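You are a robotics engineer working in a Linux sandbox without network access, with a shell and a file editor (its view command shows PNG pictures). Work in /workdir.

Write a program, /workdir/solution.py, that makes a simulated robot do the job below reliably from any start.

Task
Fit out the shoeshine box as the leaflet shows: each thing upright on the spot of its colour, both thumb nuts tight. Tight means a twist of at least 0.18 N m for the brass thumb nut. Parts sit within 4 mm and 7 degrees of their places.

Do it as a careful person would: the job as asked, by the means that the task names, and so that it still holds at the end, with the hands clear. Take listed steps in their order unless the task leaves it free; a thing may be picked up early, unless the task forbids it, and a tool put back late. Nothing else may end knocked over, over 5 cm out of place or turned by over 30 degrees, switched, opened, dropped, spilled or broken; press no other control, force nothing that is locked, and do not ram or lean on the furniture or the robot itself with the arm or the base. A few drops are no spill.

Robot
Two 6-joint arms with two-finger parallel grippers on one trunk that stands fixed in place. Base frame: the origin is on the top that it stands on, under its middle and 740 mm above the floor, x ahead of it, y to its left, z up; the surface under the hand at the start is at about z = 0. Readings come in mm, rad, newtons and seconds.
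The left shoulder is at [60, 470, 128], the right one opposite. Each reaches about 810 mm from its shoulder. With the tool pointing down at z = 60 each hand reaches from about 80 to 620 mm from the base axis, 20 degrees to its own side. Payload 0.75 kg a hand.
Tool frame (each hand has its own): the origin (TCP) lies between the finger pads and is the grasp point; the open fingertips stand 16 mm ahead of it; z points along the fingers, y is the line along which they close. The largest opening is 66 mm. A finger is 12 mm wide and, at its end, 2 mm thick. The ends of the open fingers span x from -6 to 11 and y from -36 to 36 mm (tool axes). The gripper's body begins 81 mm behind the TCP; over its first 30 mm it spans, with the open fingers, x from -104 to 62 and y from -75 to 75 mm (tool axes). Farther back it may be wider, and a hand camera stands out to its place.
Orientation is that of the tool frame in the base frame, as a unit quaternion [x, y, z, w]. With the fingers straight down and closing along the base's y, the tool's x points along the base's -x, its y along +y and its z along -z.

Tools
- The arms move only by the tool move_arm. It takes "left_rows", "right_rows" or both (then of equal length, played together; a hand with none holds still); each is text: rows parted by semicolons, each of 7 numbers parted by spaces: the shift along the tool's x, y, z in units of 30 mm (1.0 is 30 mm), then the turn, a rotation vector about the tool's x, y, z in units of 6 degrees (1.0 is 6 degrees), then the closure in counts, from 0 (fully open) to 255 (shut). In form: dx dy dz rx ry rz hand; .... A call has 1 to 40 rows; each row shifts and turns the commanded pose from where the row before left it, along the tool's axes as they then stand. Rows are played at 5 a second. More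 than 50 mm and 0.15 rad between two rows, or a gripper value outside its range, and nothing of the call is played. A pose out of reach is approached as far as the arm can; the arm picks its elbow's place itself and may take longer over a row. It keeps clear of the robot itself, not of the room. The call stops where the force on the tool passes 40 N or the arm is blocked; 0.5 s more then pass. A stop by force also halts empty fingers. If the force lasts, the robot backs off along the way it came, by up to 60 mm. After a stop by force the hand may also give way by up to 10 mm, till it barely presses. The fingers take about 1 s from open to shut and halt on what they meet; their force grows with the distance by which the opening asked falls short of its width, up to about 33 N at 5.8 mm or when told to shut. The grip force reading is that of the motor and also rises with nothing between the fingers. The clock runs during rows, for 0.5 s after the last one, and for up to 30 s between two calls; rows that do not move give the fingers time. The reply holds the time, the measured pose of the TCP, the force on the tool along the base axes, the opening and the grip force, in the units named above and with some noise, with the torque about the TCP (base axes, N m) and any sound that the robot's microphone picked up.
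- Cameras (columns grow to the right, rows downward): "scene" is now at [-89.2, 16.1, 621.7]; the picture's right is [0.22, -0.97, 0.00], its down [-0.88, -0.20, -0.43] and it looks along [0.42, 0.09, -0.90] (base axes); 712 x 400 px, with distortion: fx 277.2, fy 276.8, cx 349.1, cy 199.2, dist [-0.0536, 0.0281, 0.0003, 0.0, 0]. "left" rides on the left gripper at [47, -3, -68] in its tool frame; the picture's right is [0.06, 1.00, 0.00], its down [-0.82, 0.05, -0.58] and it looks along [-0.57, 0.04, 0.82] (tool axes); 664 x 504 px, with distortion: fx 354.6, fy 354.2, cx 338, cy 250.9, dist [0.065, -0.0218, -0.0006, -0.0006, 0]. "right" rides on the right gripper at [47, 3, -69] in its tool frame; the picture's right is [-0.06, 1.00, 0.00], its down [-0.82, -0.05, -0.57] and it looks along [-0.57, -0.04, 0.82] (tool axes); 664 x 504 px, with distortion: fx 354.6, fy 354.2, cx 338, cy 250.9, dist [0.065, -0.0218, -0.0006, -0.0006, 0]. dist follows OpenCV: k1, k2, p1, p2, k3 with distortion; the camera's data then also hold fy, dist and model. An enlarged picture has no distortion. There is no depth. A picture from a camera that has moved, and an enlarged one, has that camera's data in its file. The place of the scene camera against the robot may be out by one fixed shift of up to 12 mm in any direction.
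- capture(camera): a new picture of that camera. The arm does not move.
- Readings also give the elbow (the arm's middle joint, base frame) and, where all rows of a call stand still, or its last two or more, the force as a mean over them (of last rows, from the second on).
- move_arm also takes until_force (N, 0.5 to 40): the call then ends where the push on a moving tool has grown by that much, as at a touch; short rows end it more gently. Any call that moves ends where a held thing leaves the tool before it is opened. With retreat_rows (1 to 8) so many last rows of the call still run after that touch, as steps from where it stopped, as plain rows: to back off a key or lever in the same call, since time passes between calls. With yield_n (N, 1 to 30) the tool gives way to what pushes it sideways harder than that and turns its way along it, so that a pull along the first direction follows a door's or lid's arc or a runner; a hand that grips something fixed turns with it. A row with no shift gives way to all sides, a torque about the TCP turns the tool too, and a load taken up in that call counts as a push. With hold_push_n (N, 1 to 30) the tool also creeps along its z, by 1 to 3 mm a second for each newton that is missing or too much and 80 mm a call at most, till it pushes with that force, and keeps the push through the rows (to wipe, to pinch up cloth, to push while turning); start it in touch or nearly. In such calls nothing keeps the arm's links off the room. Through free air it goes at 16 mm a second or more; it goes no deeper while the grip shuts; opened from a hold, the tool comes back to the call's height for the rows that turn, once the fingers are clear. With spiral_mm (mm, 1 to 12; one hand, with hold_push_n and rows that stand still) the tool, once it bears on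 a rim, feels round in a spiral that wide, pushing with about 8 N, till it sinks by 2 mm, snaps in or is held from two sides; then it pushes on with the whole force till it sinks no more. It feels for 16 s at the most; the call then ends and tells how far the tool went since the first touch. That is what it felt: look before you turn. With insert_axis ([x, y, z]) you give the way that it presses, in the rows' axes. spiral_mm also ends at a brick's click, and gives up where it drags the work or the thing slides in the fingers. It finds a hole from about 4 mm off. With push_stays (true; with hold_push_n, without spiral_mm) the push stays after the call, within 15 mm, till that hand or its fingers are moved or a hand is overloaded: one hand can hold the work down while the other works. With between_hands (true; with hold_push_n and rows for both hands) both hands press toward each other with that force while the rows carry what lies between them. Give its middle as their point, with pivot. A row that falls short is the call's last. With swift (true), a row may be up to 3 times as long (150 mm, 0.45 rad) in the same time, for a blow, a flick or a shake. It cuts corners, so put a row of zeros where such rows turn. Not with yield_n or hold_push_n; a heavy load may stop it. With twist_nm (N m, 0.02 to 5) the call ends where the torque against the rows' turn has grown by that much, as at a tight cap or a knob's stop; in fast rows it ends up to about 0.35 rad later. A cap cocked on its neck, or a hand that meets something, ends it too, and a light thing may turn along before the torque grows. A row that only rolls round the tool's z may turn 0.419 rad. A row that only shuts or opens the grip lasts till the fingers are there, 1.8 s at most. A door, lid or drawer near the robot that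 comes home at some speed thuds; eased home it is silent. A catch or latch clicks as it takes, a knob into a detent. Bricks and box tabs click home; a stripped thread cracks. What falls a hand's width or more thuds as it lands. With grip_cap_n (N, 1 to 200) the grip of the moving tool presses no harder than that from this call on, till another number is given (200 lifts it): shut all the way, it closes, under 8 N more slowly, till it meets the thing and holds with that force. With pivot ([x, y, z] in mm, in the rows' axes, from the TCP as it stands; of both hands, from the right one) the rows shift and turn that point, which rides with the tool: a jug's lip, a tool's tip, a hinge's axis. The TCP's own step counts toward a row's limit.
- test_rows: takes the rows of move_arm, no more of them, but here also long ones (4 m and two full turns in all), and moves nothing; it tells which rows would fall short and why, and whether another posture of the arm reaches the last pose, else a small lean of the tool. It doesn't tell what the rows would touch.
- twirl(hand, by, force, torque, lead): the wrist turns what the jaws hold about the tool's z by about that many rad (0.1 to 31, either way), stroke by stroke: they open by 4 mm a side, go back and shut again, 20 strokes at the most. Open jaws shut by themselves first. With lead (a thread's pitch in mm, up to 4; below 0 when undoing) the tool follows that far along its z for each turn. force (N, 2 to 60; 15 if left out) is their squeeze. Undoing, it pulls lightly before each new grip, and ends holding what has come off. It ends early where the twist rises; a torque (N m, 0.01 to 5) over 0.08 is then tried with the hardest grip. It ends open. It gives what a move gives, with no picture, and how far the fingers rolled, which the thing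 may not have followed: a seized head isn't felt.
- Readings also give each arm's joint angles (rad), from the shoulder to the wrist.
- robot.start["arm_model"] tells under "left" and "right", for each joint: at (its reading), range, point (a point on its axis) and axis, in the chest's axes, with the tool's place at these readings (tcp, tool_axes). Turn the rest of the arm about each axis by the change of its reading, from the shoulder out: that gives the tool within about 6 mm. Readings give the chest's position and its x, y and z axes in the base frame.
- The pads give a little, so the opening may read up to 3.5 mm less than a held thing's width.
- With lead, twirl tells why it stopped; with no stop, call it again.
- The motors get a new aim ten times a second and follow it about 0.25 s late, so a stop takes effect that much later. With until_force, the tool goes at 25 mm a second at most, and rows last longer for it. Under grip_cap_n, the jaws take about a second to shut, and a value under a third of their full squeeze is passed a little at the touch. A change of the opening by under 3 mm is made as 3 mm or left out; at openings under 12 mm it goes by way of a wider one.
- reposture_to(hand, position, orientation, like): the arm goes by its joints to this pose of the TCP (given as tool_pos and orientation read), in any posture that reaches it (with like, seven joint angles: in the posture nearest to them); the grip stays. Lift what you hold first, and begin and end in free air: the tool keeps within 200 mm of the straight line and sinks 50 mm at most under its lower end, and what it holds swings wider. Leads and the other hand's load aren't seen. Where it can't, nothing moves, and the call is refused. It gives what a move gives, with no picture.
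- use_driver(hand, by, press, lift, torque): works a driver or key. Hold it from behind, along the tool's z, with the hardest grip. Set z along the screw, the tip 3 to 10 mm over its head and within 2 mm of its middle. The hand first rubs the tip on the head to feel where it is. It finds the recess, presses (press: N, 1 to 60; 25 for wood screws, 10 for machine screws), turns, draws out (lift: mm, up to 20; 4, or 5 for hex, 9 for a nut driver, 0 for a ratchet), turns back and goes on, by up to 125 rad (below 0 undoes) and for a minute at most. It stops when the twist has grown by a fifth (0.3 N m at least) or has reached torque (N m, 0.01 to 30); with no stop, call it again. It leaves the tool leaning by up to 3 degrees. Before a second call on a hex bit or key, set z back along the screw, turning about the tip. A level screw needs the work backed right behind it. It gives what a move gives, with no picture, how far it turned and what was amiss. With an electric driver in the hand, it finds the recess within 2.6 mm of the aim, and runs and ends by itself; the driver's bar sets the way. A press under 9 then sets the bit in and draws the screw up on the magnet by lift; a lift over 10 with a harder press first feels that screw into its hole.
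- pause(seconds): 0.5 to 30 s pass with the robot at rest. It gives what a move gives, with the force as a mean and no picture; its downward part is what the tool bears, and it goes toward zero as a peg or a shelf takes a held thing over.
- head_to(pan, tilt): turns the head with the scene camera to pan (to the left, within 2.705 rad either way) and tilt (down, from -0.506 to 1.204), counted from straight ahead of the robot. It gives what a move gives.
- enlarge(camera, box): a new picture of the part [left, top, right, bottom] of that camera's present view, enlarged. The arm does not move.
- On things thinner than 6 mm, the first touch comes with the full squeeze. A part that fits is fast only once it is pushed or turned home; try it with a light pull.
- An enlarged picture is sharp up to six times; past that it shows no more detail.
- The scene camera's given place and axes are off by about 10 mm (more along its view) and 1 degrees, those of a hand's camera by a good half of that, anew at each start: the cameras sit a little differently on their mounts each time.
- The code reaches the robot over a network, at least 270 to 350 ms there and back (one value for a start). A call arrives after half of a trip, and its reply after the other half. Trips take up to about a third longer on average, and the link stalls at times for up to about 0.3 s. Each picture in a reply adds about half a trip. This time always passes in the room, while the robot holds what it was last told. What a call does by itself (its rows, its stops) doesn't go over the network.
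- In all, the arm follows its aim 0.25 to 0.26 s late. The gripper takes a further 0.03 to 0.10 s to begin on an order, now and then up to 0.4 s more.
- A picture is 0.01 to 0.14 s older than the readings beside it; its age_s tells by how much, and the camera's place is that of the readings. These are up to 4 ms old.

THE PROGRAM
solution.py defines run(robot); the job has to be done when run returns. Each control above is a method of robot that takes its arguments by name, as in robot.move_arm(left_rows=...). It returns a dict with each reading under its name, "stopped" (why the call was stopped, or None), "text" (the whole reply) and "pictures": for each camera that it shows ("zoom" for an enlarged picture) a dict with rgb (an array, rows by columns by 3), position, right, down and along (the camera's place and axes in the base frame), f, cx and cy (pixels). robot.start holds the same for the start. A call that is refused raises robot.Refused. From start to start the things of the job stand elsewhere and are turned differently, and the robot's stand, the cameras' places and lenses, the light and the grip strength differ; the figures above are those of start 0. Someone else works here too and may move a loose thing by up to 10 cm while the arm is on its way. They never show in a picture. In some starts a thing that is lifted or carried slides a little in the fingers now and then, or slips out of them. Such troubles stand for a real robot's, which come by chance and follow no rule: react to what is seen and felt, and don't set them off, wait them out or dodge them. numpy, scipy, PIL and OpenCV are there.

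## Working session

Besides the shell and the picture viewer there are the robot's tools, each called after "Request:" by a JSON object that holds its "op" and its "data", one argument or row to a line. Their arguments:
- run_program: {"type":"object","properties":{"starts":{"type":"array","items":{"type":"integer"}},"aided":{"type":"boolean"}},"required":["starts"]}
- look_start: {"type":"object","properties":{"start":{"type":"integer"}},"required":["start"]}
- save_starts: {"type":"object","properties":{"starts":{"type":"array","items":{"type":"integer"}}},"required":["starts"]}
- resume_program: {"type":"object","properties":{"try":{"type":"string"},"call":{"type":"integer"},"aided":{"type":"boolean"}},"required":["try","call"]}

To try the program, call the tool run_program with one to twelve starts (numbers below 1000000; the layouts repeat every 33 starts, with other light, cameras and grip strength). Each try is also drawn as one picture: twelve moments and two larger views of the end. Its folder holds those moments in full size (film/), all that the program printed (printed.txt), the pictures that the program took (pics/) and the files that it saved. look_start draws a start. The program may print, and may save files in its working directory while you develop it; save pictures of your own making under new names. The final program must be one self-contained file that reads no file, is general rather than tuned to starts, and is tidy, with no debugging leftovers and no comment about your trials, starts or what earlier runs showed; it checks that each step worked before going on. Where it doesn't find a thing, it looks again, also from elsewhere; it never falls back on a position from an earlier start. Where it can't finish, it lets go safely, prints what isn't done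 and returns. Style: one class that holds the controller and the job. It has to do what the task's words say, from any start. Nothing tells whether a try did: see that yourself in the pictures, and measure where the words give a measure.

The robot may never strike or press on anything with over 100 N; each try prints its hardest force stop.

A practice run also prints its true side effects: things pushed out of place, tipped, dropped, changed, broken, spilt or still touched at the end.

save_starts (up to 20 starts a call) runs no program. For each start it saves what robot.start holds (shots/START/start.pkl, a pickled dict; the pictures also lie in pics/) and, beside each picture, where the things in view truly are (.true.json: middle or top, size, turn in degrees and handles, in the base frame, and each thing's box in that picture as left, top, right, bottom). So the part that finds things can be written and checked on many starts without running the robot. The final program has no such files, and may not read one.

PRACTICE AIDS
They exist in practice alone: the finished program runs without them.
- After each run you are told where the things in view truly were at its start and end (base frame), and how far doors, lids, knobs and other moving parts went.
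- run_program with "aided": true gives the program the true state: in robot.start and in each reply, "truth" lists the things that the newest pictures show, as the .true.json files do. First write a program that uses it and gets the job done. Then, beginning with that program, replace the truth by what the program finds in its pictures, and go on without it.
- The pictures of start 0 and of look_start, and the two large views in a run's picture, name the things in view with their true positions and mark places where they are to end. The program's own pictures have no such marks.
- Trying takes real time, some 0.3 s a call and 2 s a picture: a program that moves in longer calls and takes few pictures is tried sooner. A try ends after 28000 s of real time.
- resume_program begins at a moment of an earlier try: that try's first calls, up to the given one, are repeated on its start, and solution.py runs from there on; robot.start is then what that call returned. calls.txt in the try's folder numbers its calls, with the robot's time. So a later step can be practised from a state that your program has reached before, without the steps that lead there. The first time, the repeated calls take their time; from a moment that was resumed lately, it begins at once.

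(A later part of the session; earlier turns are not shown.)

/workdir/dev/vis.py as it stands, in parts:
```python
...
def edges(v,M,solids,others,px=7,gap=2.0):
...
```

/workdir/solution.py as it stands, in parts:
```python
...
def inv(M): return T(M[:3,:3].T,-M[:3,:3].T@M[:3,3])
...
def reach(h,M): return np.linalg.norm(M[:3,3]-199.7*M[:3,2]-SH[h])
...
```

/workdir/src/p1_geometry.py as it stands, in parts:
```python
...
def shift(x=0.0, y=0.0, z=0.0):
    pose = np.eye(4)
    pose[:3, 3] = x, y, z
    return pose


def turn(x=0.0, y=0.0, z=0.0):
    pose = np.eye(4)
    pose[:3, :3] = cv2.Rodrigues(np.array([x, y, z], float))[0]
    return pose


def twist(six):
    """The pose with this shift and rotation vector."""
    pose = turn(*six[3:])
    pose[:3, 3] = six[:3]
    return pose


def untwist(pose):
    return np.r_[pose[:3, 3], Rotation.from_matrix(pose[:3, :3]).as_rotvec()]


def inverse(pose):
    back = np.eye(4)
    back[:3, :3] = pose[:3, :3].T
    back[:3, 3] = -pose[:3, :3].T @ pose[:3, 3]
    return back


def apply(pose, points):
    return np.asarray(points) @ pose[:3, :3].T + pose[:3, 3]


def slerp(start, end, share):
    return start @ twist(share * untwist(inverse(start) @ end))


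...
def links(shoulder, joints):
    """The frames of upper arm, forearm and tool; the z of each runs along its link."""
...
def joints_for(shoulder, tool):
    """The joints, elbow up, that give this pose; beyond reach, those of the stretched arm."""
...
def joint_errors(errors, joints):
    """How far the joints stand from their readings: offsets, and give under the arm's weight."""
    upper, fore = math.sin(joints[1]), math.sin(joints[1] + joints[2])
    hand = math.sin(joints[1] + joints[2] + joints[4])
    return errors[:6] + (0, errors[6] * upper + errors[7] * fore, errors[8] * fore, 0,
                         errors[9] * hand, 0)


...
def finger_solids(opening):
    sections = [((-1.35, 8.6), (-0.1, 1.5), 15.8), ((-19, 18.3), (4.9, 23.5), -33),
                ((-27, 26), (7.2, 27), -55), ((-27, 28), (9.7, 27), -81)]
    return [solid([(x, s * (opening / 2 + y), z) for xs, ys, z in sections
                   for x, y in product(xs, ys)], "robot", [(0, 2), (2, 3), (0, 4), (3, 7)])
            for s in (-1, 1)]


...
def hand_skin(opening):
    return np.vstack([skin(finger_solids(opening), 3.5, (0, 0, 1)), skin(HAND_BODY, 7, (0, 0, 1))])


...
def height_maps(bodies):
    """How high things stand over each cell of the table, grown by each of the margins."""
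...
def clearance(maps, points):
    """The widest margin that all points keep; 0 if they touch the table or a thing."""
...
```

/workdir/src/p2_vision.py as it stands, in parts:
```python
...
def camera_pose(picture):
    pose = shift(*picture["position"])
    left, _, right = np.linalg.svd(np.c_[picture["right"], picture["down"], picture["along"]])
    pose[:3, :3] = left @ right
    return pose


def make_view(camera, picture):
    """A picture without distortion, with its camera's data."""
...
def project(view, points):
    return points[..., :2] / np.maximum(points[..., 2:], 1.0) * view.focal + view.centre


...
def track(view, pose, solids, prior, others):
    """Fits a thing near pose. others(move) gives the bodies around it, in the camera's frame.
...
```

```bash
cd /workdir/src; cat > p4_control.py <<'E'
# ---------------------------------------------------------------------------- the job

ROW_UNITS = np.array([30, 30, 30] + [math.radians(6)] * 3)
ARM_DOUBT = np.array([0.03] * 6 + [0.008] * 4 + ([3] * 3 + [0.01] * 3) * 2)
FIRM = (0.1, 0.1, 0.1, 0.001, 0.001, 0.001)


class Trouble(Exception):
    """A step did not go as planned."""


class ShoeshineJob:
    """Controls both arms and works through the leaflet."""

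    def __init__(self, robot):
        self.robot = robot
        start = robot.start
        sizes = dict(jitter=6, scene=6, left=22, right=22)
        names = list(KINDS) + [hand + " fingers" for hand in HANDS]
        sizes.update(dict.fromkeys(names, 6))
        ends = np.cumsum(list(sizes.values()))
        self.slot = {name: np.arange(end - sizes[name], end) for name, end in zip(sizes, ends)}
        self.state, self.doubt = np.zeros(ends[-1]), np.zeros((ends[-1], ends[-1]))
        self.things, self.arms, self.done = {}, {}, []
        self.forget("scene", (12, 12, 12, 0.02, 0.02, 0.02))
        for hand in HANDS:
            tool = self.read_pose(start, hand)
            self.arms[hand] = SimpleNamespace(
                shoulder=np.add(start["arm_model"][hand]["point"][1], start["chest position"]),
                mount=inverse(tool) @ camera_pose(start["pictures"][hand]),
                aim=tool, sag=np.zeros(6), closure=0, joints=None, opening=None, held=None)
            self.forget(hand, ARM_DOUBT)
            self.note(hand + " fingers", hand, np.eye(4), FIRM)
        self.read(start)

    # ------------------------------------------------------------------------ what is where

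    def forget(self, name, spread):
        slot = self.slot[name]
        self.state[slot] = self.doubt[slot] = self.doubt[:, slot] = 0
        self.doubt[slot, slot] = np.square(spread)

    def loosen(self, name, spread):
        self.doubt[self.slot[name], self.slot[name]] += np.square(spread)

    def note(self, name, parent, pose, spread):
        """Notes a thing's pose in a hand, in the box or, with no parent, on the table."""
        self.things[name] = SimpleNamespace(parent=parent, pose=pose)
        self.forget(name, spread)

    def hand_over(self, name, parent, spread):
        """Notes that a thing now rides with another parent, from where it is."""
        self.note(name, parent, inverse(self.where(parent)) @ self.where(name), spread)

    def where(self, name, state=None):
        """The true pose of a thing or a tool."""
        state = self.state if state is None else state
        if name is None:
            return np.eye(4)
        if name in HANDS:
            return self.frames(name, self.arms[name].joints, state)[2]
        thing = self.things[name]
        return self.where(thing.parent, state) @ thing.pose @ twist(state[self.slot[name]])

    def solids(self, name):
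        if name in KINDS:
            return KINDS[name].solids
        return finger_solids(round(self.arms[self.things[name].parent].opening, 1))

    def frames(self, hand, joints, state=None):
        """The true frames of an arm's links when its joints read so."""
        errors = (self.state if state is None else state)[self.slot[hand]]
        base = shift(*self.arms[hand].shoulder) @ twist(errors[10:16])
        return [base @ link for link in links((0, 0, 0), joints + joint_errors(errors, joints))]

    def solve(self, hand, tool):
        """The joint readings at which the tool truly has this pose; None if out of reach."""
        errors = self.state[self.slot[hand]]
        base = shift(*self.arms[hand].shoulder) @ twist(errors[10:16])
        true = joints_for(np.zeros(3), inverse(base) @ tool)
        joints = true - joint_errors(errors, true - errors[:6])
        return joints if (joints > LOWEST).all() and (joints < HIGHEST).all() else None

    def bodies(self, without=(), state=None):
        """All known things and the robot, as (pose, solids)."""
        bodies = [(self.where(name, state), self.solids(name)) for name, thing in self.things.items()
                  if name not in without and thing.parent not in set(without) & set(HANDS)]
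        for hand, arm in self.arms.items():
            bodies.append((shift(*arm.shoulder[:2]), ARM_BASE))
            if hand not in without:
                bodies += zip(self.frames(hand, arm.joints, state), (LINK, LINK, HAND_BODY))
        return bodies + [(np.eye(4), POLE)]

    # ------------------------------------------------------------------------ looking

    def snap(self, camera, around=None):
        """A new view; with around, one that is enlarged on these points."""
        if around is None:
            reply = self.robot.capture(camera=camera)
        else:
            wide = self.overview
            pixels = project(wide, apply(inverse(self.eye(wide)), around))
            size = np.array(wide.rgb.shape[1::-1])
            half = np.clip((np.ptp(pixels, axis=0) / size).max() * 0.55, 0.09, 0.49) * size
            middle = np.clip((pixels.min(0) + pixels.max(0)) / 2, half, size - half - 1)
            box = np.r_[middle - half, middle + half].round().astype(int).tolist()
            reply = self.robot.enlarge(camera=camera, box=box)
        view = make_view(camera, next(iter(reply["pictures"].values())))
        self.forget("jitter", (0.1, 0.1, 0.1, 0.0004, 0.0004, 0.0004))
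        if camera in HANDS:
            arm = self.arms[camera]
            arm.joints = joints_for(arm.shoulder, view.pose @ inverse(arm.mount))
            self.loosen(camera, 0.004 * ARM_DOUBT)
        return view

    def eye(self, view, state=None):
        """The true pose of the camera that took the latest view."""
        state = self.state if state is None else state
        errors = state[self.slot[view.camera]][-6:] + state[self.slot["jitter"]]
        if view.camera in HANDS:
            return self.where(view.camera, state) @ self.arms[view.camera].mount @ twist(errors)
        return view.pose @ twist(errors)

    def fit(self, view, name):
        """Fits a thing's edges in a view, without taking the result in."""
        def seen(state):
            return inverse(self.eye(view, state)) @ self.where(name, state)

        def others(move):
            state = self.state + gain @ move
            back = inverse(self.eye(view, state))
            return [(back @ pose, solids) for pose, solids in self.bodies([name], state)]

        pose = seen(self.state)
        chain = {"jitter", view.camera, name, self.things[name].parent} - {None}
        slope = np.zeros((6, len(self.state)))
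        for index in np.concatenate([self.slot[link] for link in chain]):
            state = self.state.copy()
            state[index] += 1e-5
            slope[:, index] = untwist(inverse(pose) @ seen(state)) / 1e-5
        prior = slope @ self.doubt @ slope.T
        gain = self.doubt @ slope.T @ np.linalg.inv(prior)
        fit = track(view, pose, self.solids(name), prior, others)
        if fit:
            fit.change, fit.gained = gain @ fit.move, gain @ (prior - fit.covariance) @ gain.T
        return fit

    def measure(self, view, name):
        """Takes in what a view tells of a thing: True if seen, False if missed, None if hidden."""
        fit = self.fit(view, name)
        if fit is None:
            return None
        if fit.share < 0.55 or fit.surprise > 6:
            return False
        self.state += fit.change
        self.doubt += np.diag((0.02 * fit.change) ** 2) - (fit.gained + fit.gained.T) / 2
        return True

    # ------------------------------------------------------------------------ moving

    @staticmethod
    def read_pose(reply, hand):
        pose = shift(*reply[hand + "_tool_pos"])
        pose[:3, :3] = Rotation.from_quat(reply[hand + "_orientation"]).as_matrix()
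        return pose

    def read(self, reply):
        self.reply = reply
        for hand, arm in self.arms.items():
            arm.joints = joints_for(arm.shoulder, self.read_pose(reply, hand))
            arm.opening = reply[hand + "_opening"]

    def resync(self, hand):
        """After a stop or a built-in skill the robot aims at where the tool is."""
        arm = self.arms[hand]
        arm.aim, arm.sag = self.read_pose(self.reply, hand), np.zeros(6)

    def send(self, hand, aims, **options):
        """Plays these aims as rows; False if the robot stopped on the way."""
        arm, rows = self.arms[hand], []
        for aim in aims:
            way = untwist(inverse(arm.aim) @ aim)
            count = int(max(np.linalg.norm(way[:3]) / 45, np.linalg.norm(way[3:]) / 0.14)) + 1
            for left in range(count, 0, -1):
                row = (untwist(inverse(arm.aim) @ aim) / left / ROW_UNITS).round(4)
                arm.aim = arm.aim @ twist(row * ROW_UNITS)
                rows.append(" ".join(f"{value:.4f}" for value in row) + f" {arm.closure}")
        for first in range(0, len(rows), 40):
            self.read(self.robot.move_arm(**{hand + "_rows": ";".join(rows[first:first + 40])},
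                                          **options))
            if self.reply["stopped"]:
                self.resync(hand)
                return False
        return True

    def play(self, hand, path, touching=False, **options):
        """Moves through these joint readings, aiming past each by the joints' sag and friction."""
        arm, aims = self.arms[hand], []
        side, mark = np.zeros(6), arm.joints
        for joints in path + path[-1:]:
            moving = np.abs(joints - mark) > 4e-4
            side, mark = np.where(moving, np.sign(joints - mark), side), np.where(moving, joints, mark)
            aims.append(links(arm.shoulder, joints + arm.sag + FRICTION * side)[2])
        if not self.send(hand, aims, **options):
            return False
        if not touching:
            arm.sag = np.clip(arm.sag + np.abs(side) * (path[-1] - arm.joints), -0.04, 0.04)
        return True

    def line(self, hand, start, end, pace):
        """The joint readings along a straight line between two tool poses."""
        way = untwist(inverse(start) @ end)
        count = int(max(np.linalg.norm(way[:3]), 250 * np.linalg.norm(way[3:])) / pace) + 1
        path = [self.solve(hand, slerp(start, end, (k + 1) / count)) for k in range(count)]
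        if any(joints is None for joints in path):
            raise Trouble(f"the {hand} arm cannot reach")
        return path

    def glide(self, hand, tool, pace=10.0, **options):
        return self.play(hand, self.line(hand, self.where(hand), tool, pace), **options)

    def error(self, hand, tool):
        """How far the fingertips, or the thing they hold, are beside and above their place."""
        held = self.arms[hand].held
        now = self.where(hand)
        points = (apply(inverse(now) @ self.where(held), KINDS[held].skin) if held
                  else apply(FINGERTIP, [(0, -25, 0), (0, 25, 0)]))
        miss = apply(now, points) - apply(tool, points)
        return np.hypot(miss[:, 0], miss[:, 1]).max(), miss[:, 2].mean()

    def settle(self, hand, tool, beside=0.5, above=1.2):
        """Corrects the aim until the tool rests at this pose."""
        for _ in range(10):
            miss = self.error(hand, tool)
            if miss[0] < beside and abs(miss[1]) < above:
                return True
            if not self.glide(hand, tool):
                return False
        return False

    def set_opening(self, hand, opening, wait=True):
        arm = self.arms[hand]
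        arm.closure = int(np.interp(opening, *CLOSURES))
        if wait:
            self.send(hand, [arm.aim] * 2)

E
cat > p5_plan.py <<'E'
    # ------------------------------------------------------------------------ planning

    def ground(self, hand, *without):
        return height_maps(self.bodies((hand, *without)))

    def room(self, hand, joints, ground, opening, load=None):
        """The margin that hand, forearm and load keep from everything at these joints."""
        _, fore, tool = self.frames(hand, joints)
        points = [apply(tool, hand_skin(round(opening))),
                  apply(fore, [(35, y, z) for y in (-30, 0, 30) for z in range(150, 320, 15)])]
        if load is not None:
            points.append(apply(tool, load))
        return clearance(ground, np.vstack(points))

    def raised(self, hand, joints, height):
        """A path that lifts the tool straight up and, at the end of its reach, from the shoulder."""
        tool, path = self.frames(hand, joints)[2], [joints]
        count = math.ceil(height / 20)
        for k in range(1, count + 1):
            step = self.solve(hand, shift(z=height * k / count) @ tool)
            if step is None or np.abs(step - path[-1]).max() > 0.2:
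                step = path[-1] - (0, height / count / 520, 0, 0, 0, 0)
            path.append(step)
        return path

    @staticmethod
    def sweep(start, end):
        count = int(np.linalg.norm((end - start) * LEVERS) / 32) + 1
        return [start + (end - start) * (k + 1) / count for k in range(count)]

    def route(self, hand, goal, opening, margin):
        """A clear path of joint readings: up, across, if need be drawn in, and down to the goal."""
        arm = self.arms[hand]
        ground, load = self.ground(hand), None
        if arm.held:
            load = apply(inverse(self.where(hand)) @ self.where(arm.held), KINDS[arm.held].skin)

        def clear(path, least):
            return all(self.room(hand, joints, ground, opening, load) >= least for joints in path)

        def climbs(joints):
            least = min(self.room(hand, joints, ground, opening, load), 4)
            paths = [self.raised(hand, joints, height) for height in (0, 30, 60, 100, 140, 190, 250)]
            return [path for path in paths if clear(path[-1:], margin) and clear(path[1:], least)]

        pairs = sorted(product(climbs(arm.joints), climbs(goal)),
                       key=lambda pair: len(pair[0]) + len(pair[1]))
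        for drawn, (up, down) in product((0, 0.3, 0.6), pairs):
            inward = np.array([0, -drawn, drawn, 0, 0, 0])
            corners = [up[-1]] + [up[-1] + inward, down[-1] + inward] * (drawn > 0) + [down[-1]]
            across = [joints for start, end in zip(corners, corners[1:])
                      for joints in self.sweep(start, np.clip(end, LOWEST, HIGHEST))]
            if clear(across[len(across) // 2:][:1], margin) and clear(across, margin):
                return up[1:] + up[-1:] + across + down[::-1]
        return None

    def travel(self, hand, tool, margins=(14, 8)):
        """Takes the hand to a pose, over all that stands in the way."""
        arm, goal = self.arms[hand], self.solve(hand, tool)
        opening = max(arm.opening, np.interp(-arm.closure, np.negative(CLOSURES[1]), CLOSURES[0]))
        paths = (self.route(hand, goal, opening, margin) for margin in margins if goal is not None)
        path = next(filter(None, paths), None)
        if path is None:
            raise Trouble(f"the {hand} hand has no clear way")
        if not self.play(hand, path):
            raise Trouble(f"the {hand} hand was stopped: {self.reply['stopped']}")

    def facing(self, hand, place, yaw=0.0, lean=0.0):
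        """The tool's turn, fingers down, leaning toward a heading counted from the shoulder's."""
        x, y = np.subtract(place[:2], self.arms[hand].shoulder[:2])
        return turn(z=math.atan2(y, x) + yaw) @ turn(y=np.pi - lean)

    def viewpoint(self, hand, place, facing, distance, ground, margin=14):
        """The nearest clear tool pose, so turned, that has this place in the hand's picture."""
        sight = self.arms[hand].mount @ turn(x=0.15)
        for back in range(distance, distance + 160, 20):
            tool = shift(*place) @ facing @ shift(*-apply(sight, (0, 0, back)))
            joints = self.solve(hand, tool)
            if joints is not None and self.room(hand, joints, ground, 66) >= margin:
                return tool
        return None

    def park(self, hand, margins=(14, 8)):
        side = np.sign(self.arms[hand].shoulder[1])
        place = self.arms[hand].shoulder + (250, -20 * side, 160)
        tool = shift(*place) @ self.facing(hand, place)
        if np.linalg.norm(self.where(hand)[:3, 3] - place) > 40:
            self.travel(hand, tool, margins)

    def calibrate(self, hand):
        """Learns an arm's errors from views of the box, taken in different postures."""
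        place, ground, seen = apply(self.where("box"), (0, 0, 30)), self.ground(hand), 0
        for yaw, lean in ((0, 0.3), (0.9, 0.1), (0.3, -0.15), (-0.9, 0.1), (-0.4, 0.5), (0.4, 0.5)):
            tool = self.viewpoint(hand, place, self.facing(hand, place, yaw, lean), 330, ground, 26)
            if tool is not None:
                self.travel(hand, tool, (26,))
                view = self.snap(hand)
                self.measure(view, hand + " fingers")
                seen += bool(self.measure(view, "box"))
        return seen >= 3

E
cat > /workdir/src/dbg.py <<'E'


import pickle, time, os
np.set_printoptions(precision=2, suppress=True, linewidth=200)
TRUE = {'shoeshine box': ['box'], 'long divider': ['long divider'], 'short divider': ['short divider 1', 'short divider 2'],
        'blue cleaner bottle': ['blue bottle'], 'white whitener bottle': ['white bottle'], 'yellow dauber brush': ['brush'],
        'black cream jar': ['black jar'], 'red cream jar': ['red jar'], 'green cream jar': ['green jar'], 'bridge bar': ['bar'],
        'green footrest': ['footrest'], 'brass thumb nut': ['nut 1', 'nut 2'], 'leaflet': ['leaflet'], 'wooden divider holder': ['holder']}
def true_poses(truth):
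    out = {}; left = {k: list(v) for k, v in TRUE.items()}
    for t in truth:
        if left.get(t['name']):
            n = left[t['name']].pop(0); M = shift(t['centre'][0], t['centre'][1], t['foot_top_z'][0]) @ turn(z=math.radians(t['yaw']))
            out[n] = M @ shift(y=-96.5) if n == 'leaflet' else M
    return out
def six(M):
    d = untwist(M); return '[%.1f %.1f %.1f | %.1f %.1f %.1f]' % (*d[:3], *np.degrees(d[3:]))
class Rec:
    def __init__(s, robot): s._r = robot; s.n = 0; s.start = robot.start; s.Refused = getattr(robot, 'Refused', Exception); s.pics = []; s.truth = None; s.t = 0
    def __getattr__(s, k):
        f = getattr(s._r, k)
        def call(**a):
            r = f(**a); s.n += 1; s.t = r.get('time', s.t)
            if r.get('truth'): s.truth = r['truth']
            if r.get('stopped') or k == 'twirl' or 'sound' in r.get('text', '').lower() or r.get('sounds'):
                LOG(s.n, k, 'STOP' if r.get('stopped') else '', r.get('stopped'), ' / '.join(l for l in r['text'].split('\n') if not l.startswith(('left_', 'right_', 'chest', 'head', 'time', 'left j', 'right j')))[:400])
            return r
        return call
_log = []
def LOG(*a):
    with open('log.txt', 'a') as f: print(*a, file=f)
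class Debug(ShoeshineJob):
    def __init__(s, robot):
        s.shown = None; s.count = 0; super().__init__(Rec(robot))
    def flush(s):
        if s.shown is not None: cv2.imwrite('v%03d_%s.jpg' % (s.shown[2], s.shown[0].camera), s.shown[1]); s.shown = None
    def snap(s, camera, around=None):
        s.flush(); v = super().snap(camera, around); v.number = s.robot.n
        if s.keep: pickle.dump(dict(view={**vars(v), 'image': None, 'slopes': {}}, job={k: x for k, x in vars(s).items() if k not in ('robot', 'shown', 'overview', 'reply')}), open('s%03d.pkl' % v.number, 'wb'))
        s.shown = (v, cv2.resize(v.rgb[:, :, ::-1], None, fx=1.5, fy=1.5, interpolation=cv2.INTER_CUBIC), v.number); return v
    keep = True
    def fit(s, view, name):
        t = time.time(); f = super().fit(view, name)
        if f:
            LOG('   %d %s sees %s: share %.2f n %d surprise %.1f move %s sd %s %.2fs' % (s.robot.n, view.camera, name, f.share, len(f.edges.found), f.surprise, six(twist(f.move)), np.sqrt(np.diag(f.covariance)[:3]), time.time() - t))
            if s.shown is not None and s.shown[0] is view:
                px = project(view, apply(inverse(s.eye(view)) @ s.where(name) @ twist(f.move), f.edges.points))
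                for p, ok in zip(px, f.edges.found): cv2.circle(s.shown[1], tuple(np.round(((p + .5) * 1.5 - .5) * 16).astype(int).tolist()), 18, (0, 255, 0) if ok else (0, 0, 255), -1, cv2.LINE_AA, 4)
        else: LOG('   %d %s: %s hidden' % (s.robot.n, view.camera, name))
        return f
    def settle(s, hand, tool, *a, **k):
        s.trace = []; ok = super().settle(hand, tool, *a, **k); LOG('  %d settle %s %s' % (s.robot.n, ok, ' '.join('%.1f/%.1f' % e for e in s.trace))); return ok
    trace = []
    def error(s, hand, tool):
        e = super().error(hand, tool); s.trace.append(e); return e
    def from_truth(s, names=None):
        for n, M in true_poses(s.robot.truth).items():
            if n not in s.things: s.note(n, None, M, (3, 3, .1, .002, .002, .001 if KINDS[n].round else .03))
E
cat > /workdir/src/t1.py <<'E'
def run(robot):
    j = Debug(robot); j.robot.truth = robot.start['truth']; j.from_truth()
    for h in HANDS: j.park(h, (26,))
    j.read(j.robot.head_to(pan=0.0, tilt=1.0)); j.overview = j.snap('scene'); j.from_truth()
    j.measure(j.overview, 'box')
    v = j.snap('scene', apply(j.where('box'), list(product((-136, 136), (-76, 76), (0, 147))))); j.measure(v, 'box')
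    v = j.snap('scene')
    for n in KINDS:
        if n in j.things: j.measure(v, n)
    rng = np.random.default_rng(1)
    for h in HANDS:
        LOG(h, 'calibrated', j.calibrate(h), j.state[j.slot[h]] / ARM_DOUBT)
        for k in range(5):
            p = apply(j.where('box'), (rng.uniform(-100, 100), rng.uniform(-50, 50), rng.uniform(185, 200))) if k < 3 else j.arms[h].shoulder + (rng.uniform(150, 350), rng.uniform(-50, 50), 30)
            for lean in (0, .2, .4, .6, .8):
                tool = shift(*p) @ j.facing(h, p, rng.uniform(-.6, .6), lean)
                if j.solve(h, shift(z=25) @ tool) is not None and j.solve(h, tool) is not None: break
            else: continue
            try:
                j.travel(h, shift(z=20) @ tool); j.settle(h, shift(z=20) @ tool, .3, .8)
                j.glide(h, shift(z=10) @ tool, 3); e = j.error(h, shift(z=10) @ tool); j.glide(h, tool, 3); LOG('descent %.1f/%.1f %.1f/%.1f' % (*e, *j.error(h, tool)), j.arms[h].joints, j.arms[h].sag * 1000)
                j.settle(h, shift(*rng.normal(0, 1, 3)) @ tool, .3, .8)
            except Trouble as t: LOG(t)
        j.park(h)
    j.flush()
E
cat > /workdir/src/build.sh <<'E'
#!/bin/bash
# build.sh [test.py]: with a test file, a debug build; without, the final program
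cd /workdir/src
if [ -n "$1" ]; then cat p[1-8]*.py dbg.py "$@" > ../solution.py; else cat p[1-9]*.py > ../solution.py; fi
python -m pyflakes ../solution.py 2>/dev/null | head; python -m py_compile ../solution.py
E
chmod +x build.sh; ./build.sh t1.py; python - <<'E'
import pickle,sys,time
sys.path.insert(0,'/workdir'); t=time.time()
from solution import *
print(time.time()-t)
st=pickle.load(open('/workdir/shots/21/start.pkl','rb')); print([k for k in st]); print(st['arm_model']['left']['point'])
import json,os; os.chdir('/workdir/tmp')
j=Debug(SimpleNamespace(start=st)); j.robot.truth=json.load(open('/workdir/shots/21/pics/000_scene.true.json'))['things']; j.from_truth()
for h in HANDS: print(j.arms[h].joints, st[h+'_joint angles'], six(inverse(j.where(h))@j.arms[h].aim), six(j.arms[h].mount))
print(len(hand_skin(66)),[len(k.skin) for k in KINDS.values() if k.seats])
v=make_view('scene',st['pictures']['scene']); j.forget('jitter',FIRM)
for n in KINDS: j.measure(v,n)
t=time.time(); g=j.ground('left'); print(time.time()-t)
t=time.time(); print(j.room('left',j.arms['left'].joints,g,66),time.time()-t)
print(open('log.txt').read()); os.remove('log.txt')
E
```

```text
0.7892205715179443
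['stopped', 'text', 'time', 'left_tool_pos', 'left_orientation', 'left_contact_force', 'left_moment', 'left_opening', 'left_grip_force', 'left_joint angles', 'left_elbow', 'right_tool_pos', 'right_orientation', 'right_contact_force', 'right_moment', 'right_opening', 'right_grip_force', 'right_joint angles', 'right_elbow', 'chest position', 'chest axes', 'head pan, tilt', 'pictures', 'arm_model']
[[60.0, 470.0, -48.0], [60.0, 470.0, 0.0], [60.0, 470.0, 0.0], [158.6, 340.1, 258.8], [278.2, 182.7, 288.9], [338.0, 104.0, 304.0], [336.7, 105.4, 199.3]]
[-0.92  0.56  0.86 -0.    1.74 -0.92] [0.922, 0.367, 0.0, 1.052, 0.002, 1.74, 0.916] [0.0 0.0 0.0 | 0.0 -0.0 -0.0] [47.0 -3.0 -68.1 | -28.1 -26.5 83.5]
[0.89 0.38 1.13 0.   1.65 0.88] [0.888, 0.182, 0.0, 1.321, 0.002, 1.655, 0.883] [0.0 0.0 0.0 | -0.0 -0.0 0.0] [46.8 3.3 -68.0 | -26.8 -28.6 90.2]
3571 [518, 302, 302, 361, 643, 643, 583, 583, 583, 733, 99, 99, 793]
0.028371810913085938
26 0.0006434917449951172
   0 scene sees box: share 0.90 n 436 surprise 1.5 move [13.6 -4.9 12.9 | 0.1 -0.1 -0.9] sd [0.35 1.05 1.46] 0.14s
   0 scene sees leaflet: share 0.93 n 147 surprise 3.3 move [5.6 10.4 -3.1 | -0.4 0.2 0.1] sd [0.7  0.77 0.57] 0.06s
   0 scene sees holder: share 0.88 n 40 surprise 1.7 move [2.8 -7.7 0.2 | -0.0 0.0 -0.0] sd [1.15 0.84 1.9 ] 0.05s
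   0 scene sees long divider: share 0.93 n 29 surprise 1.0 move [-2.8 -1.8 0.1 | 0.0 0.0 0.0] sd [1.73 0.84 1.73] 0.02s
   0 scene sees short divider 1: share 0.67 n 12 surprise 1.1 move [0.5 -3.8 0.0 | 0.0 0.0 0.5] sd [1.8  0.98 1.94] 0.02s
   0 scene sees short divider 2: share 0.70 n 10 surprise 1.1 move [-2.8 0.5 0.1 | 0.0 0.0 1.2] sd [2.06 1.68 1.81] 0.02s
   0 scene sees brush: share 0.88 n 42 surprise 0.6 move [-0.8 -2.0 -0.2 | 0.0 -0.0 -0.1] sd [1.08 0.7  1.08] 0.01s
   0 scene sees white bottle: share 0.51 n 71 surprise 1.4 move [0.7 5.1 0.5 | 0.1 -0.0 -0.2] sd [1.62 0.5  1.43] 0.01s
   0 scene sees blue bottle: share 0.95 n 39 surprise 0.8 move [1.2 3.0 -0.1 | -0.0 -0.0 -0.1] sd [1.33 0.25 1.12] 0.01s
   0 scene sees green jar: share 1.00 n 14 surprise 0.7 move [-0.9 -2.0 -0.1 | 0.0 -0.0 -0.0] sd [0.94 0.89 1.28] 0.01s
   0 scene: red jar hidden
   0 scene sees black jar: share 0.99 n 49 surprise 1.2 move [-2.0 2.5 -1.0 | -0.1 -0.1 -0.0] sd [1.11 0.64 1.47] 0.02s
   0 scene sees bar: share 1.00 n 31 surprise 1.0 move [-3.1 -0.3 -0.0 | -0.0 -0.0 -0.2] sd [0.34 2.02 1.17] 0.01s
   0 scene sees nut 1: share 1.00 n 40 surprise 0.9 move [-2.8 -1.3 0.3 | -0.0 0.0 -0.0] sd [0.65 0.82 1.37] 0.01s
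   0 scene sees nut 2: share 0.75 n 40 surprise 0.9 move [-2.4 1.1 0.3 | 0.0 0.0 -0.0] sd [1.24 0.45 1.08] 0.01s
   0 scene sees footrest: share 0.90 n 80 surprise 1.0 move [-0.2 -2.8 0.2 | -0.0 -0.0 -0.6] sd [0.87 0.48 0.96] 0.02s
```

Request:
{"op": "run_program", "data": {
  "starts": [0,21],
  "aided": true
}}

```text
start 0: the program ran to its end; ended at 384 s after 227 calls; force stops 0; side effects: none; picture: runs/011_start0/film.png
truly, at the start (base frame, mm): shoeshine box middle [297.0, 81.0, 74.0], turned -83.0 degrees; long divider middle [266.0, 369.0, 34.0], turned -100.0 degrees; short divider middle [197.0, 380.0, 34.0], turned -100.0 degrees; short divider middle [231.0, 374.0, 34.0], turned -100.0 degrees; blue cleaner bottle middle [386.0, -298.0, 48.0], turned 89.0 degrees; white whitener bottle middle [352.0, -358.0, 48.0], turned -14.0 degrees; yellow dauber brush middle [231.0, -120.0, 39.0], turned 125.0 degrees; black cream jar middle [139.0, -281.0, 28.0], turned -74.0 degrees; red cream jar middle [179.0, -206.0, 28.0], turned 151.0 degrees; green cream jar middle [271.0, -255.0, 28.0], turned 126.0 degrees; bridge bar middle [144.0, 42.0, 12.0], turned -90.0 degrees; green footrest middle [433.0, 331.0, 11.0], turned 42.0 degrees; brass thumb nut middle [255.0, -382.0, 8.0], turned -102.0 degrees; brass thumb nut middle [495.0, -344.0, 8.0], turned 14.0 degrees; leaflet middle [573.0, -40.0, 133.0], turned -91.0 degrees; wooden divider holder middle [231.0, 374.0, 13.0], turned -100.0 degrees
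truly, at the end (base frame, mm): shoeshine box middle [297.0, 81.0, 74.0], turned -83.0 degrees; long divider middle [266.0, 369.0, 34.0], turned -100.0 degrees; short divider middle [197.0, 380.0, 34.0], turned -100.0 degrees; short divider middle [231.0, 374.0, 34.0], turned -100.0 degrees; blue cleaner bottle middle [386.0, -298.0, 48.0], turned 89.0 degrees; white whitener bottle middle [352.0, -358.0, 48.0], turned -14.0 degrees; yellow dauber brush middle [231.0, -120.0, 39.0], turned 125.0 degrees; black cream jar middle [139.0, -281.0, 28.0], turned -74.0 degrees; red cream jar middle [179.0, -206.0, 28.0], turned 151.0 degrees; green cream jar middle [271.0, -255.0, 28.0], turned 126.0 degrees; bridge bar middle [144.0, 42.0, 12.0], turned -90.0 degrees; green footrest middle [433.0, 331.0, 11.0], turned 42.0 degrees; brass thumb nut middle [255.0, -382.0, 8.0], turned -102.0 degrees; brass thumb nut middle [495.0, -344.0, 8.0], turned 14.0 degrees; wooden divider holder middle [231.0, 374.0, 13.0], turned -100.0 degrees

start 21: the program ran to its end; ended at 377 s after 231 calls; force stops 0; side effects: none; picture: runs/011_start21/film.png
truly, at the start (base frame, mm): shoeshine box middle [323.0, 42.0, 74.0], turned -90.0 degrees; long divider middle [252.0, 341.0, 34.0], turned -100.0 degrees; short divider middle [183.0, 352.0, 34.0], turned -100.0 degrees; short divider middle [217.0, 346.0, 34.0], turned -100.0 degrees; blue cleaner bottle middle [481.0, -284.0, 48.0], turned 153.0 degrees; white whitener bottle middle [364.0, -334.0, 48.0], turned 134.0 degrees; yellow dauber brush middle [398.0, -144.0, 39.0], turned -45.0 degrees; black cream jar middle [215.0, -356.0, 28.0], turned 101.0 degrees; red cream jar middle [114.0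, -96.0, 28.0], turned -167.0 degrees; green cream jar middle [299.0, -171.0, 28.0], turned -65.0 degrees; bridge bar middle [197.0, -44.0, 12.0], turned -93.0 degrees; green footrest middle [408.0, 255.0, 11.0], turned 177.0 degrees; brass thumb nut middle [194.0, -294.0, 8.0], turned 5.0 degrees; brass thumb nut middle [487.0, -350.0, 8.0], turned 132.0 degrees; leaflet middle [626.0, 36.0, 133.0], turned -88.0 degrees; wooden divider holder middle [217.0, 346.0, 13.0], turned -100.0 degrees
truly, at the end (base frame, mm): shoeshine box middle [323.0, 42.0, 74.0], turned -90.0 degrees; long divider middle [252.0, 341.0, 34.0], turned -100.0 degrees; short divider middle [183.0, 352.0, 34.0], turned -100.0 degrees; short divider middle [217.0, 346.0, 34.0], turned -100.0 degrees; blue cleaner bottle middle [481.0, -284.0, 48.0], turned 153.0 degrees; white whitener bottle middle [364.0, -334.0, 48.0], turned 134.0 degrees; yellow dauber brush middle [398.0, -144.0, 39.0], turned -45.0 degrees; black cream jar middle [215.0, -356.0, 28.0], turned 101.0 degrees; red cream jar middle [114.0, -96.0, 28.0], turned -167.0 degrees; green cream jar middle [299.0, -171.0, 28.0], turned -65.0 degrees; bridge bar middle [197.0, -44.0, 12.0], turned -93.0 degrees; green footrest middle [408.0, 255.0, 11.0], turned 177.0 degrees; brass thumb nut middle [194.0, -294.0, 8.0], turned 5.0 degrees; brass thumb nut middle [487.0, -350.0, 8.0], turned 132.0 degrees; wooden divider holder middle [217.0, 346.0, 13.0], turned -100.0 degrees
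```

```bash
cd /workdir; ls runs/010_start21/film | head -20; grep -v "scene sees" runs/011_start0/log.txt | cut -c1-220
```

```text
00_0s.png
01_18s.png
02_34s.png
03_45s.png
04_62s.png
05_80s.png
06_98s.png
07_116s.png
08_138s.png
09_155s.png
10_185s.png
11_212s.png
   8 left sees left fingers: share 1.00 n 102 surprise 2.2 move [3.1 -0.1 -5.6 | 0.3 0.2 -0.0] sd [0.04 0.07 0.12] 0.17s
   8 left sees box: share 0.90 n 648 surprise 2.9 move [5.6 15.6 5.7 | 3.7 -0.2 0.3] sd [0.25 0.17 0.31] 0.22s
   10 left sees left fingers: share 0.89 n 95 surprise 0.4 move [-0.0 0.0 -0.0 | -0.0 -0.0 0.0] sd [0.04 0.06 0.12] 0.03s
   10 left sees box: share 0.96 n 606 surprise 1.8 move [2.7 0.2 0.9 | 0.0 -0.4 -0.0] sd [0.1  0.17 0.25] 0.12s
   12 left sees left fingers: share 0.97 n 100 surprise 0.3 move [0.0 -0.0 -0.0 | 0.0 0.0 0.0] sd [0.04 0.05 0.09] 0.03s
   12 left sees box: share 0.89 n 660 surprise 1.5 move [-0.9 -0.6 -0.1 | -0.1 0.1 -0.0] sd [0.1  0.12 0.23] 0.07s
   14 left sees left fingers: share 0.95 n 100 surprise 0.1 move [-0.0 -0.0 0.0 | -0.0 -0.0 -0.0] sd [0.04 0.04 0.09] 0.02s
   14 left sees box: share 0.90 n 642 surprise 1.7 move [0.4 -0.7 -0.3 | -0.0 -0.0 0.0] sd [0.16 0.12 0.23] 0.06s
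   16 left sees left fingers: share 0.99 n 99 surprise 0.1 move [0.0 -0.0 0.0 | 0.0 0.0 0.0] sd [0.04 0.04 0.08] 0.02s
   16 left sees box: share 0.90 n 553 surprise 1.2 move [0.3 -0.1 -0.2 | 0.1 0.0 0.0] sd [0.2  0.1  0.15] 0.06s
   18 left sees left fingers: share 0.97 n 93 surprise 0.2 move [-0.0 -0.0 0.0 | 0.0 -0.0 0.0] sd [0.04 0.03 0.08] 0.02s
   18 left sees box: share 0.92 n 592 surprise 2.4 move [0.5 0.1 0.9 | 0.1 -0.1 0.0] sd [0.13 0.16 0.15] 0.06s
left calibrated True [ 0.59  0.23 -0.17 -2.05  1.19  0.85  0.   -0.28 -0.5  -0.27  1.6   1.17  0.23 -0.19  0.37  0.25 -0.08 -0.32  2.12 -0.38  0.16  0.25]
  29 settle False 2.7/3.6 1.6/1.6 1.0/1.0 0.4/-3.6 2.4/-0.6 1.5/1.6 2.0/-0.1 1.4/-0.4 1.6/-0.5 1.3/0.9
descent 0.7/-3.5 0.1/-2.1 [-0.97  0.62  0.93  0.07  1.57 -0.58] [  2.18 -14.74  10.55  -2.19  -5.99   2.87]
  32 settle True 1.0/-1.6 0.3/-0.7
  43 settle False 0.6/0.8 2.4/2.2 0.1/2.3 1.5/1.1 1.0/-1.9 0.9/0.0 0.5/0.1 0.7/0.0 0.6/0.2 2.2/-0.2
descent 1.2/2.3 0.7/-0.7 [-1.03  0.48  1.15  0.07  1.48 -0.35] [ 2.83  3.34 -2.36 -3.48  5.78  4.96]
  55 settle False 1.1/-0.5 2.0/-0.1 0.9/0.6 2.5/-0.6 2.1/-4.0 1.3/-2.5 2.3/2.1 0.7/0.5 0.3/0.4 0.9/0.5
  60 settle True 0.3/-2.5 1.0/0.0 1.3/0.2 1.0/0.5 0.2/0.1
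descent 0.7/1.2 0.3/1.1 [-1.03  0.39  1.26  0.07  1.45  0.07] [ 2.01 -2.16  2.88 -3.65  0.93  1.73]
  72 settle False 0.7/1.1 1.7/1.1 0.9/0.5 1.6/-0.2 2.1/-0.4 1.3/-0.4 0.4/-0.4 0.5/-0.9 1.6/-0.5 1.2/-0.3
  83 settle False 2.2/-0.5 1.6/-1.6 0.9/-0.5 1.9/0.4 1.7/0.5 0.7/0.3 0.3/0.2 0.5/-0.3 0.4/-0.2 0.5/0.6
descent 0.4/0.7 0.5/-0.3 [-0.05 -0.31  2.09  0.07  1.33 -0.62] [ -6.88   5.19  -6.16  12.73   8.74 -16.26]
  95 settle False 3.8/-0.1 1.4/-0.3 1.3/0.0 1.1/-0.2 0.8/-0.1 0.5/-0.0 0.5/0.1 0.4/0.2 0.5/-0.1 1.2/-0.5
  106 settle False 0.7/-1.2 0.4/-0.1 0.3/0.1 0.6/1.0 0.7/-0.0 0.5/0.4 1.6/-0.5 2.2/-0.6 1.0/-0.5 1.3/0.3
descent 1.7/1.6 0.5/-0.5 [-0.21 -0.31  2.09  0.06  1.32 -0.62] [-5.78  8.97 -8.68 13.84 12.07 -4.05]
  113 settle True 2.6/0.6 0.8/0.0 0.6/-0.1 1.0/0.3 1.2/-0.5 0.2/-0.3
   116 right sees right fingers: share 1.00 n 84 surprise 4.2 move [-9.6 3.4 7.2 | -0.2 0.2 -0.1] sd [0.04 0.06 0.12] 0.15s
   116 right sees box: share 0.92 n 668 surprise 1.2 move [6.1 -1.8 -3.9 | -1.9 0.4 -2.0] sd [0.23 0.2  0.31] 0.20s
   118 right sees right fingers: share 0.95 n 88 surprise 0.5 move [-0.1 -0.0 0.1 | 0.0 -0.0 0.0] sd [0.04 0.05 0.11] 0.02s
   118 right sees box: share 0.95 n 573 surprise 1.7 move [3.3 1.1 -1.5 | 0.1 -0.3 -0.2] sd [0.32 0.46 0.4 ] 0.11s
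   121 right sees right fingers: share 0.96 n 90 surprise 0.3 move [0.0 -0.0 -0.0 | -0.0 0.0 -0.0] sd [0.05 0.05 0.1 ] 0.02s
   121 right sees box: share 0.94 n 533 surprise 1.7 move [-0.3 0.5 -0.4 | 0.0 -0.0 -0.1] sd [0.23 0.1  0.18] 0.05s
right calibrated True [ 0.39 -0.04 -0.1  -1.08 -0.47 -0.7  -0.27  0.11 -0.16  0.46 -1.1   0.22  0.62 -0.4   0.78  0.1  -1.27 -1.26 -3.78 -0.31 -0.23 -0.07]
  132 settle False 2.9/-0.8 2.4/1.2 2.7/-1.6 1.1/-2.2 0.7/-2.7 0.7/-1.2 0.6/1.7 2.1/9.1 2.2/-1.6 1.5/-8.2
descent 1.2/-1.1 1.3/0.6 [ 1.08  0.82  0.55  0.04  1.58 -0.02] [ -1.22 -19.65   5.43   1.04  -4.21  -1.53]
  144 settle False 0.4/0.5 1.8/4.2 1.4/-1.6 0.8/0.5 1.1/0.7 2.3/0.9 0.2/1.0 0.8/-0.0 1.1/-1.1 1.8/3.8
  155 settle False 1.1/-8.6 1.3/3.4 1.4/-2.9 1.1/-0.6 0.4/0.4 0.6/3.2 0.2/3.3 0.5/0.6 0.6/0.3 0.4/-3.2
descent 1.8/-1.0 1.8/-2.4 [1.06 0.75 0.72 0.03 1.49 0.  ] [  0.49 -24.47  15.91   4.18 -13.09   2.42]
  167 settle False 1.7/-1.8 1.2/-1.2 1.2/-0.8 1.2/3.6 2.3/3.4 2.4/-0.0 1.5/2.0 2.0/1.0 2.1/-1.5 1.1/1.7
  178 settle False 1.5/-1.6 2.0/-0.1 2.1/-7.6 1.1/-1.0 1.3/1.5 0.3/-1.6 2.0/4.3 0.5/3.8 1.4/1.1 1.5/0.8
descent 2.0/-6.7 0.6/-2.5 [ 1.04  0.83  0.56  0.1   1.59 -0.36] [ -1.21 -30.86  22.71   4.53 -16.19  -2.04]
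  190 settle False 0.9/-1.5 0.5/0.1 1.7/5.9 0.6/5.1 0.6/-1.2 1.0/-1.5 2.2/-4.6 1.9/-2.6 1.4/4.4 1.1/-5.0
  201 settle False 2.0/0.8 1.9/1.1 1.1/-1.0 1.4/-0.9 1.9/0.4 1.4/1.2 2.1/0.4 1.1/-0.6 0.4/-0.2 0.4/0.1
descent 0.5/1.5 0.2/0.2 [0.1  0.11 1.71 0.03 1.33 0.05] [  4.37   2.8   -5.72 -10.87   3.69   9.48]
  203 settle True 0.3/-0.1
  214 settle False 0.6/-1.3 0.9/0.3 1.4/0.4 0.6/-0.5 0.8/-0.5 0.6/-0.2 0.5/0.2 1.0/0.0 1.7/-0.3 1.4/-0.0
descent 1.1/0.9 0.6/-0.9 [0.09 0.03 1.81 0.04 1.32 0.27] [  9.33  -0.93  -6.1  -17.31   5.35  16.7 ]
  226 settle False 0.9/-1.7 1.6/-1.2 1.2/0.9 0.4/0.9 1.1/0.2 0.7/-0.0 0.6/0.1 0.6/0.1 1.1/0.1 0.6/-0.5
```

```bash
cd /workdir/src; cat > t2.py <<'E'
def run(robot):
    j = Debug(robot); j.keep = False; out = []; rng = np.random.default_rng(0)
    j.note('box', None, shift(330, 0, 0) @ turn(z=1.57), FIRM)
    j.park('left', (26,)); h = 'right'; arm = j.arms[h]
    fk = lambda q: links(arm.shoulder, q)[2]
    for n, p in enumerate([(340, 10, 200), (300, -300, 170)]):
        tool = shift(*p) @ j.facing(h, p, .3, .15); j.travel(h, tool); q0 = j.solve(h, tool)
        rec = []
        for k in list(range(0, 10)) + list(range(10, -10, -1)) + list(range(-10, 5)):
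            j.send(h, [fk(q0 + k * .0015)]); rec.append((k * 1.5, *(arm.joints - q0) * 1000))
        out.append(np.array(rec))
        for amp, shape in ((.02, (1, 1, 1, .67, .33, 0, 0)), (.014, (1, 1, 1, .8, .6, .4, .2, 0, 0)), (.02, (1, 1, 0, 0))):
            for t in range(3):
                goal = shift(*rng.normal(0, 2, 3)) @ tool; q = j.solve(h, goal); back = amp * np.sign(j.solve(h, shift(z=3) @ goal) - q + [1e-3, 0, 0, 1e-3, 0, 1e-3]); es = []
                if t == 0: sag = np.zeros(6)
                for it in range(3):
                    j.send(h, [fk(q + sag + back * s) for s in shape]); es.append(j.error(h, goal)); sag = sag + q - arm.joints
                for dz in (4, 10):
                    g2 = shift(z=-dz) @ goal; j.send(h, [fk(j.solve(h, shift(z=-dz + d) @ goal) + sag) for d in (2, 0, 0)]); es.append(j.error(h, g2))
                LOG(n, amp, len(shape), ' '.join('%.1f/%.1f' % e for e in es), sag * 1000, np.sign(back))
    pickle.dump(out, open('h.pkl', 'wb'))
E
./build.sh t2.py
```

```text
(no output)
```

Request:
{"op": "run_program", "data": {
  "starts": [0]
}}

```text
start 0: the program ran to its end; ended at 293 s after 183 calls; force stops 0; side effects: none; picture: runs/012_start0/film.png
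truly, at the start (base frame, mm): shoeshine box middle [297.0, 81.0, 74.0], turned -83.0 degrees; long divider middle [266.0, 369.0, 34.0], turned -100.0 degrees; short divider middle [197.0, 380.0, 34.0], turned -100.0 degrees; short divider middle [231.0, 374.0, 34.0], turned -100.0 degrees; blue cleaner bottle middle [386.0, -298.0, 48.0], turned 89.0 degrees; white whitener bottle middle [352.0, -358.0, 48.0], turned -14.0 degrees; yellow dauber brush middle [231.0, -120.0, 39.0], turned 125.0 degrees; black cream jar middle [139.0, -281.0, 28.0], turned -74.0 degrees; red cream jar middle [179.0, -206.0, 28.0], turned 151.0 degrees; green cream jar middle [271.0, -255.0, 28.0], turned 126.0 degrees; bridge bar middle [144.0, 42.0, 12.0], turned -90.0 degrees; green footrest middle [433.0, 331.0, 11.0], turned 42.0 degrees; brass thumb nut middle [255.0, -382.0, 8.0], turned -102.0 degrees; brass thumb nut middle [495.0, -344.0, 8.0], turned 14.0 degrees; leaflet middle [573.0, -40.0, 133.0], turned -91.0 degrees; wooden divider holder middle [231.0, 374.0, 13.0], turned -100.0 degrees
truly, at the end (base frame, mm): shoeshine box middle [297.0, 81.0, 74.0], turned -83.0 degrees; long divider middle [266.0, 369.0, 34.0], turned -100.0 degrees; short divider middle [197.0, 380.0, 34.0], turned -100.0 degrees; short divider middle [231.0, 374.0, 34.0], turned -100.0 degrees; blue cleaner bottle middle [386.0, -298.0, 48.0], turned 89.0 degrees; white whitener bottle middle [352.0, -358.0, 48.0], turned -14.0 degrees; yellow dauber brush middle [231.0, -120.0, 39.0], turned 125.0 degrees; black cream jar middle [139.0, -281.0, 28.0], turned -74.0 degrees; red cream jar middle [179.0, -206.0, 28.0], turned 151.0 degrees; green cream jar middle [271.0, -255.0, 28.0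], turned 126.0 degrees; bridge bar middle [144.0, 42.0, 12.0], turned -90.0 degrees; green footrest middle [433.0, 331.0, 11.0], turned 42.0 degrees; brass thumb nut middle [255.0, -382.0, 8.0], turned -102.0 degrees; brass thumb nut middle [495.0, -344.0, 8.0], turned 14.0 degrees; wooden divider holder middle [231.0, 374.0, 13.0], turned -100.0 degrees; leaflet middle [573.0, -40.0, 133.0], turned -91.0 degrees
```

```bash
cd /workdir; cat runs/012_start0/log.txt | cut -c1-160; python - <<'E'
import pickle,numpy as np,cv2
out=pickle.load(open('/workdir/runs/012_start0/h.pkl','rb'))
im=np.full((330,1800,3),255,np.uint8)
for n,r in enumerate(out):
    for j in range(6):
        ox=150+300*j; P=np.c_[ox+r[:,0]*8,165-(r[:,1+j]-r[:,1+j].mean())*8].astype(np.int32)
        cv2.polylines(im,[P],False,[(255,0,0),(0,0,255)][n],1)
        for p in P: cv2.circle(im,tuple(p.tolist()),2,[(255,0,0),(0,0,255)][n],-1)
        for t in range(-15,16,5): cv2.line(im,(ox+t*8,160),(ox+t*8,170),0,1)
f=cv2.imread('/workdir/runs/010_start21/film/05_80s.png'); f=cv2.resize(f,(900,int(f.shape[0]*900/f.shape[1])))
cv2.imwrite('/workdir/tmp/a.png',np.vstack([im,np.hstack([f,f*0])]))
E
```

```text
0 0.02 7 2.1/-5.8 0.5/-6.4 0.2/0.0 0.8/1.1 0.7/-0.6 [ -2.81 -39.05  31.99   0.4  -20.53  -4.45] [ 1.  1. -1.  1.  1.  1.]
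0 0.02 7 1.9/7.0 0.6/1.5 1.6/-7.0 0.1/-1.7 0.2/-1.4 [ -1.89 -29.61  19.26  -4.08 -11.36  -5.48] [ 1.  1. -1.  1.  1.  1.]
0 0.02 7 0.7/2.2 0.5/4.2 0.7/-5.3 0.6/-2.5 0.7/-2.3 [ -1.7  -29.62  23.25   0.07 -14.73  -4.84] [ 1.  1. -1.  1.  1.  1.]
0 0.014 9 2.1/-7.5 0.7/-5.4 0.3/0.0 1.0/0.7 0.9/1.4 [ -3.4  -34.29  20.72   1.39 -16.61  -1.84] [ 1.  1. -1.  1.  1.  1.]
0 0.014 9 0.5/0.6 1.0/6.5 0.6/2.8 1.7/-0.5 1.2/-6.9 [ -2.57 -12.68  13.32  -0.26  -6.37  -4.7 ] [ 1.  1. -1.  1.  1.  1.]
0 0.014 9 0.4/-1.7 0.3/-6.4 1.0/-0.1 1.8/-1.2 1.9/-1.8 [ -1.3  -24.71   8.59  -1.76  -4.07  -4.65] [ 1.  1. -1.  1.  1.  1.]
0 0.02 4 1.4/-11.0 0.6/-2.0 0.8/0.6 0.7/0.1 0.5/-0.0 [  0.64 -25.24   5.25  -0.19  -3.38  -4.52] [ 1.  1. -1.  1.  1.  1.]
0 0.02 4 0.6/6.7 0.5/1.0 0.8/0.6 0.3/-8.0 0.7/-8.5 [  0.42 -16.4   16.21   1.11  -6.7   -2.42] [ 1.  1. -1.  1.  1.  1.]
0 0.02 4 0.7/-2.3 0.4/-0.3 0.5/-2.9 0.8/-3.0 0.5/-3.3 [ -1.65 -22.08   8.63   3.22  -4.77  -2.36] [ 1.  1. -1.  1.  1.  1.]
1 0.02 7 2.2/2.4 0.4/0.1 0.2/-0.2 0.2/0.2 0.5/0.2 [-2.71 10.34 -2.97 -7.57  4.61 -4.05] [ 1. -1. -1.  1.  1.  1.]
1 0.02 7 0.7/0.6 1.1/-0.4 0.7/-0.4 0.4/0.0 0.7/-0.2 [  0.08   9.97  -3.37 -11.13   6.55  -0.9 ] [ 1. -1. -1.  1.  1.  1.]
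1 0.02 7 0.1/0.6 0.2/-0.2 0.3/0.9 0.7/0.2 0.7/-0.0 [  0.95  10.08   0.91 -12.29   1.11  -1.57] [ 1. -1. -1.  1.  1.  1.]
1 0.014 9 1.9/2.4 0.2/0.3 0.5/-0.2 1.2/0.4 1.2/0.2 [ 0.57  9.21 -0.92 -8.24  3.57  2.04] [ 1. -1. -1.  1.  1.  1.]
1 0.014 9 1.1/-1.7 0.6/1.1 0.1/0.2 0.4/0.7 0.9/-0.0 [  4.67   9.7   -3.06 -11.97   4.26   3.84] [ 1. -1. -1.  1.  1.  1.]
1 0.014 9 1.4/-1.1 1.7/0.5 0.8/0.4 1.1/0.5 1.3/0.8 [  5.95   6.3   -1.08 -13.3    6.6    6.61] [ 1. -1. -1.  1.  1.  1.]
1 0.02 4 1.0/1.7 0.2/0.5 0.4/-0.6 0.6/0.1 0.7/-0.1 [ 3.64  9.01 -4.6  -8.44  9.35  5.37] [ 1. -1. -1.  1.  1.  1.]
1 0.02 4 0.2/0.3 0.7/0.6 1.0/0.2 1.3/-0.1 1.7/-1.2 [  6.46   9.8   -2.02 -14.03   7.13   9.83] [ 1. -1. -1.  1.  1.  1.]
1 0.02 4 1.0/-1.0 0.4/0.5 0.7/0.1 0.4/-1.0 1.0/-0.5 [-0.42 10.21 -3.75 -7.33  9.04 -3.18] [ 1. -1. -1.  1.  1.  1.]
```

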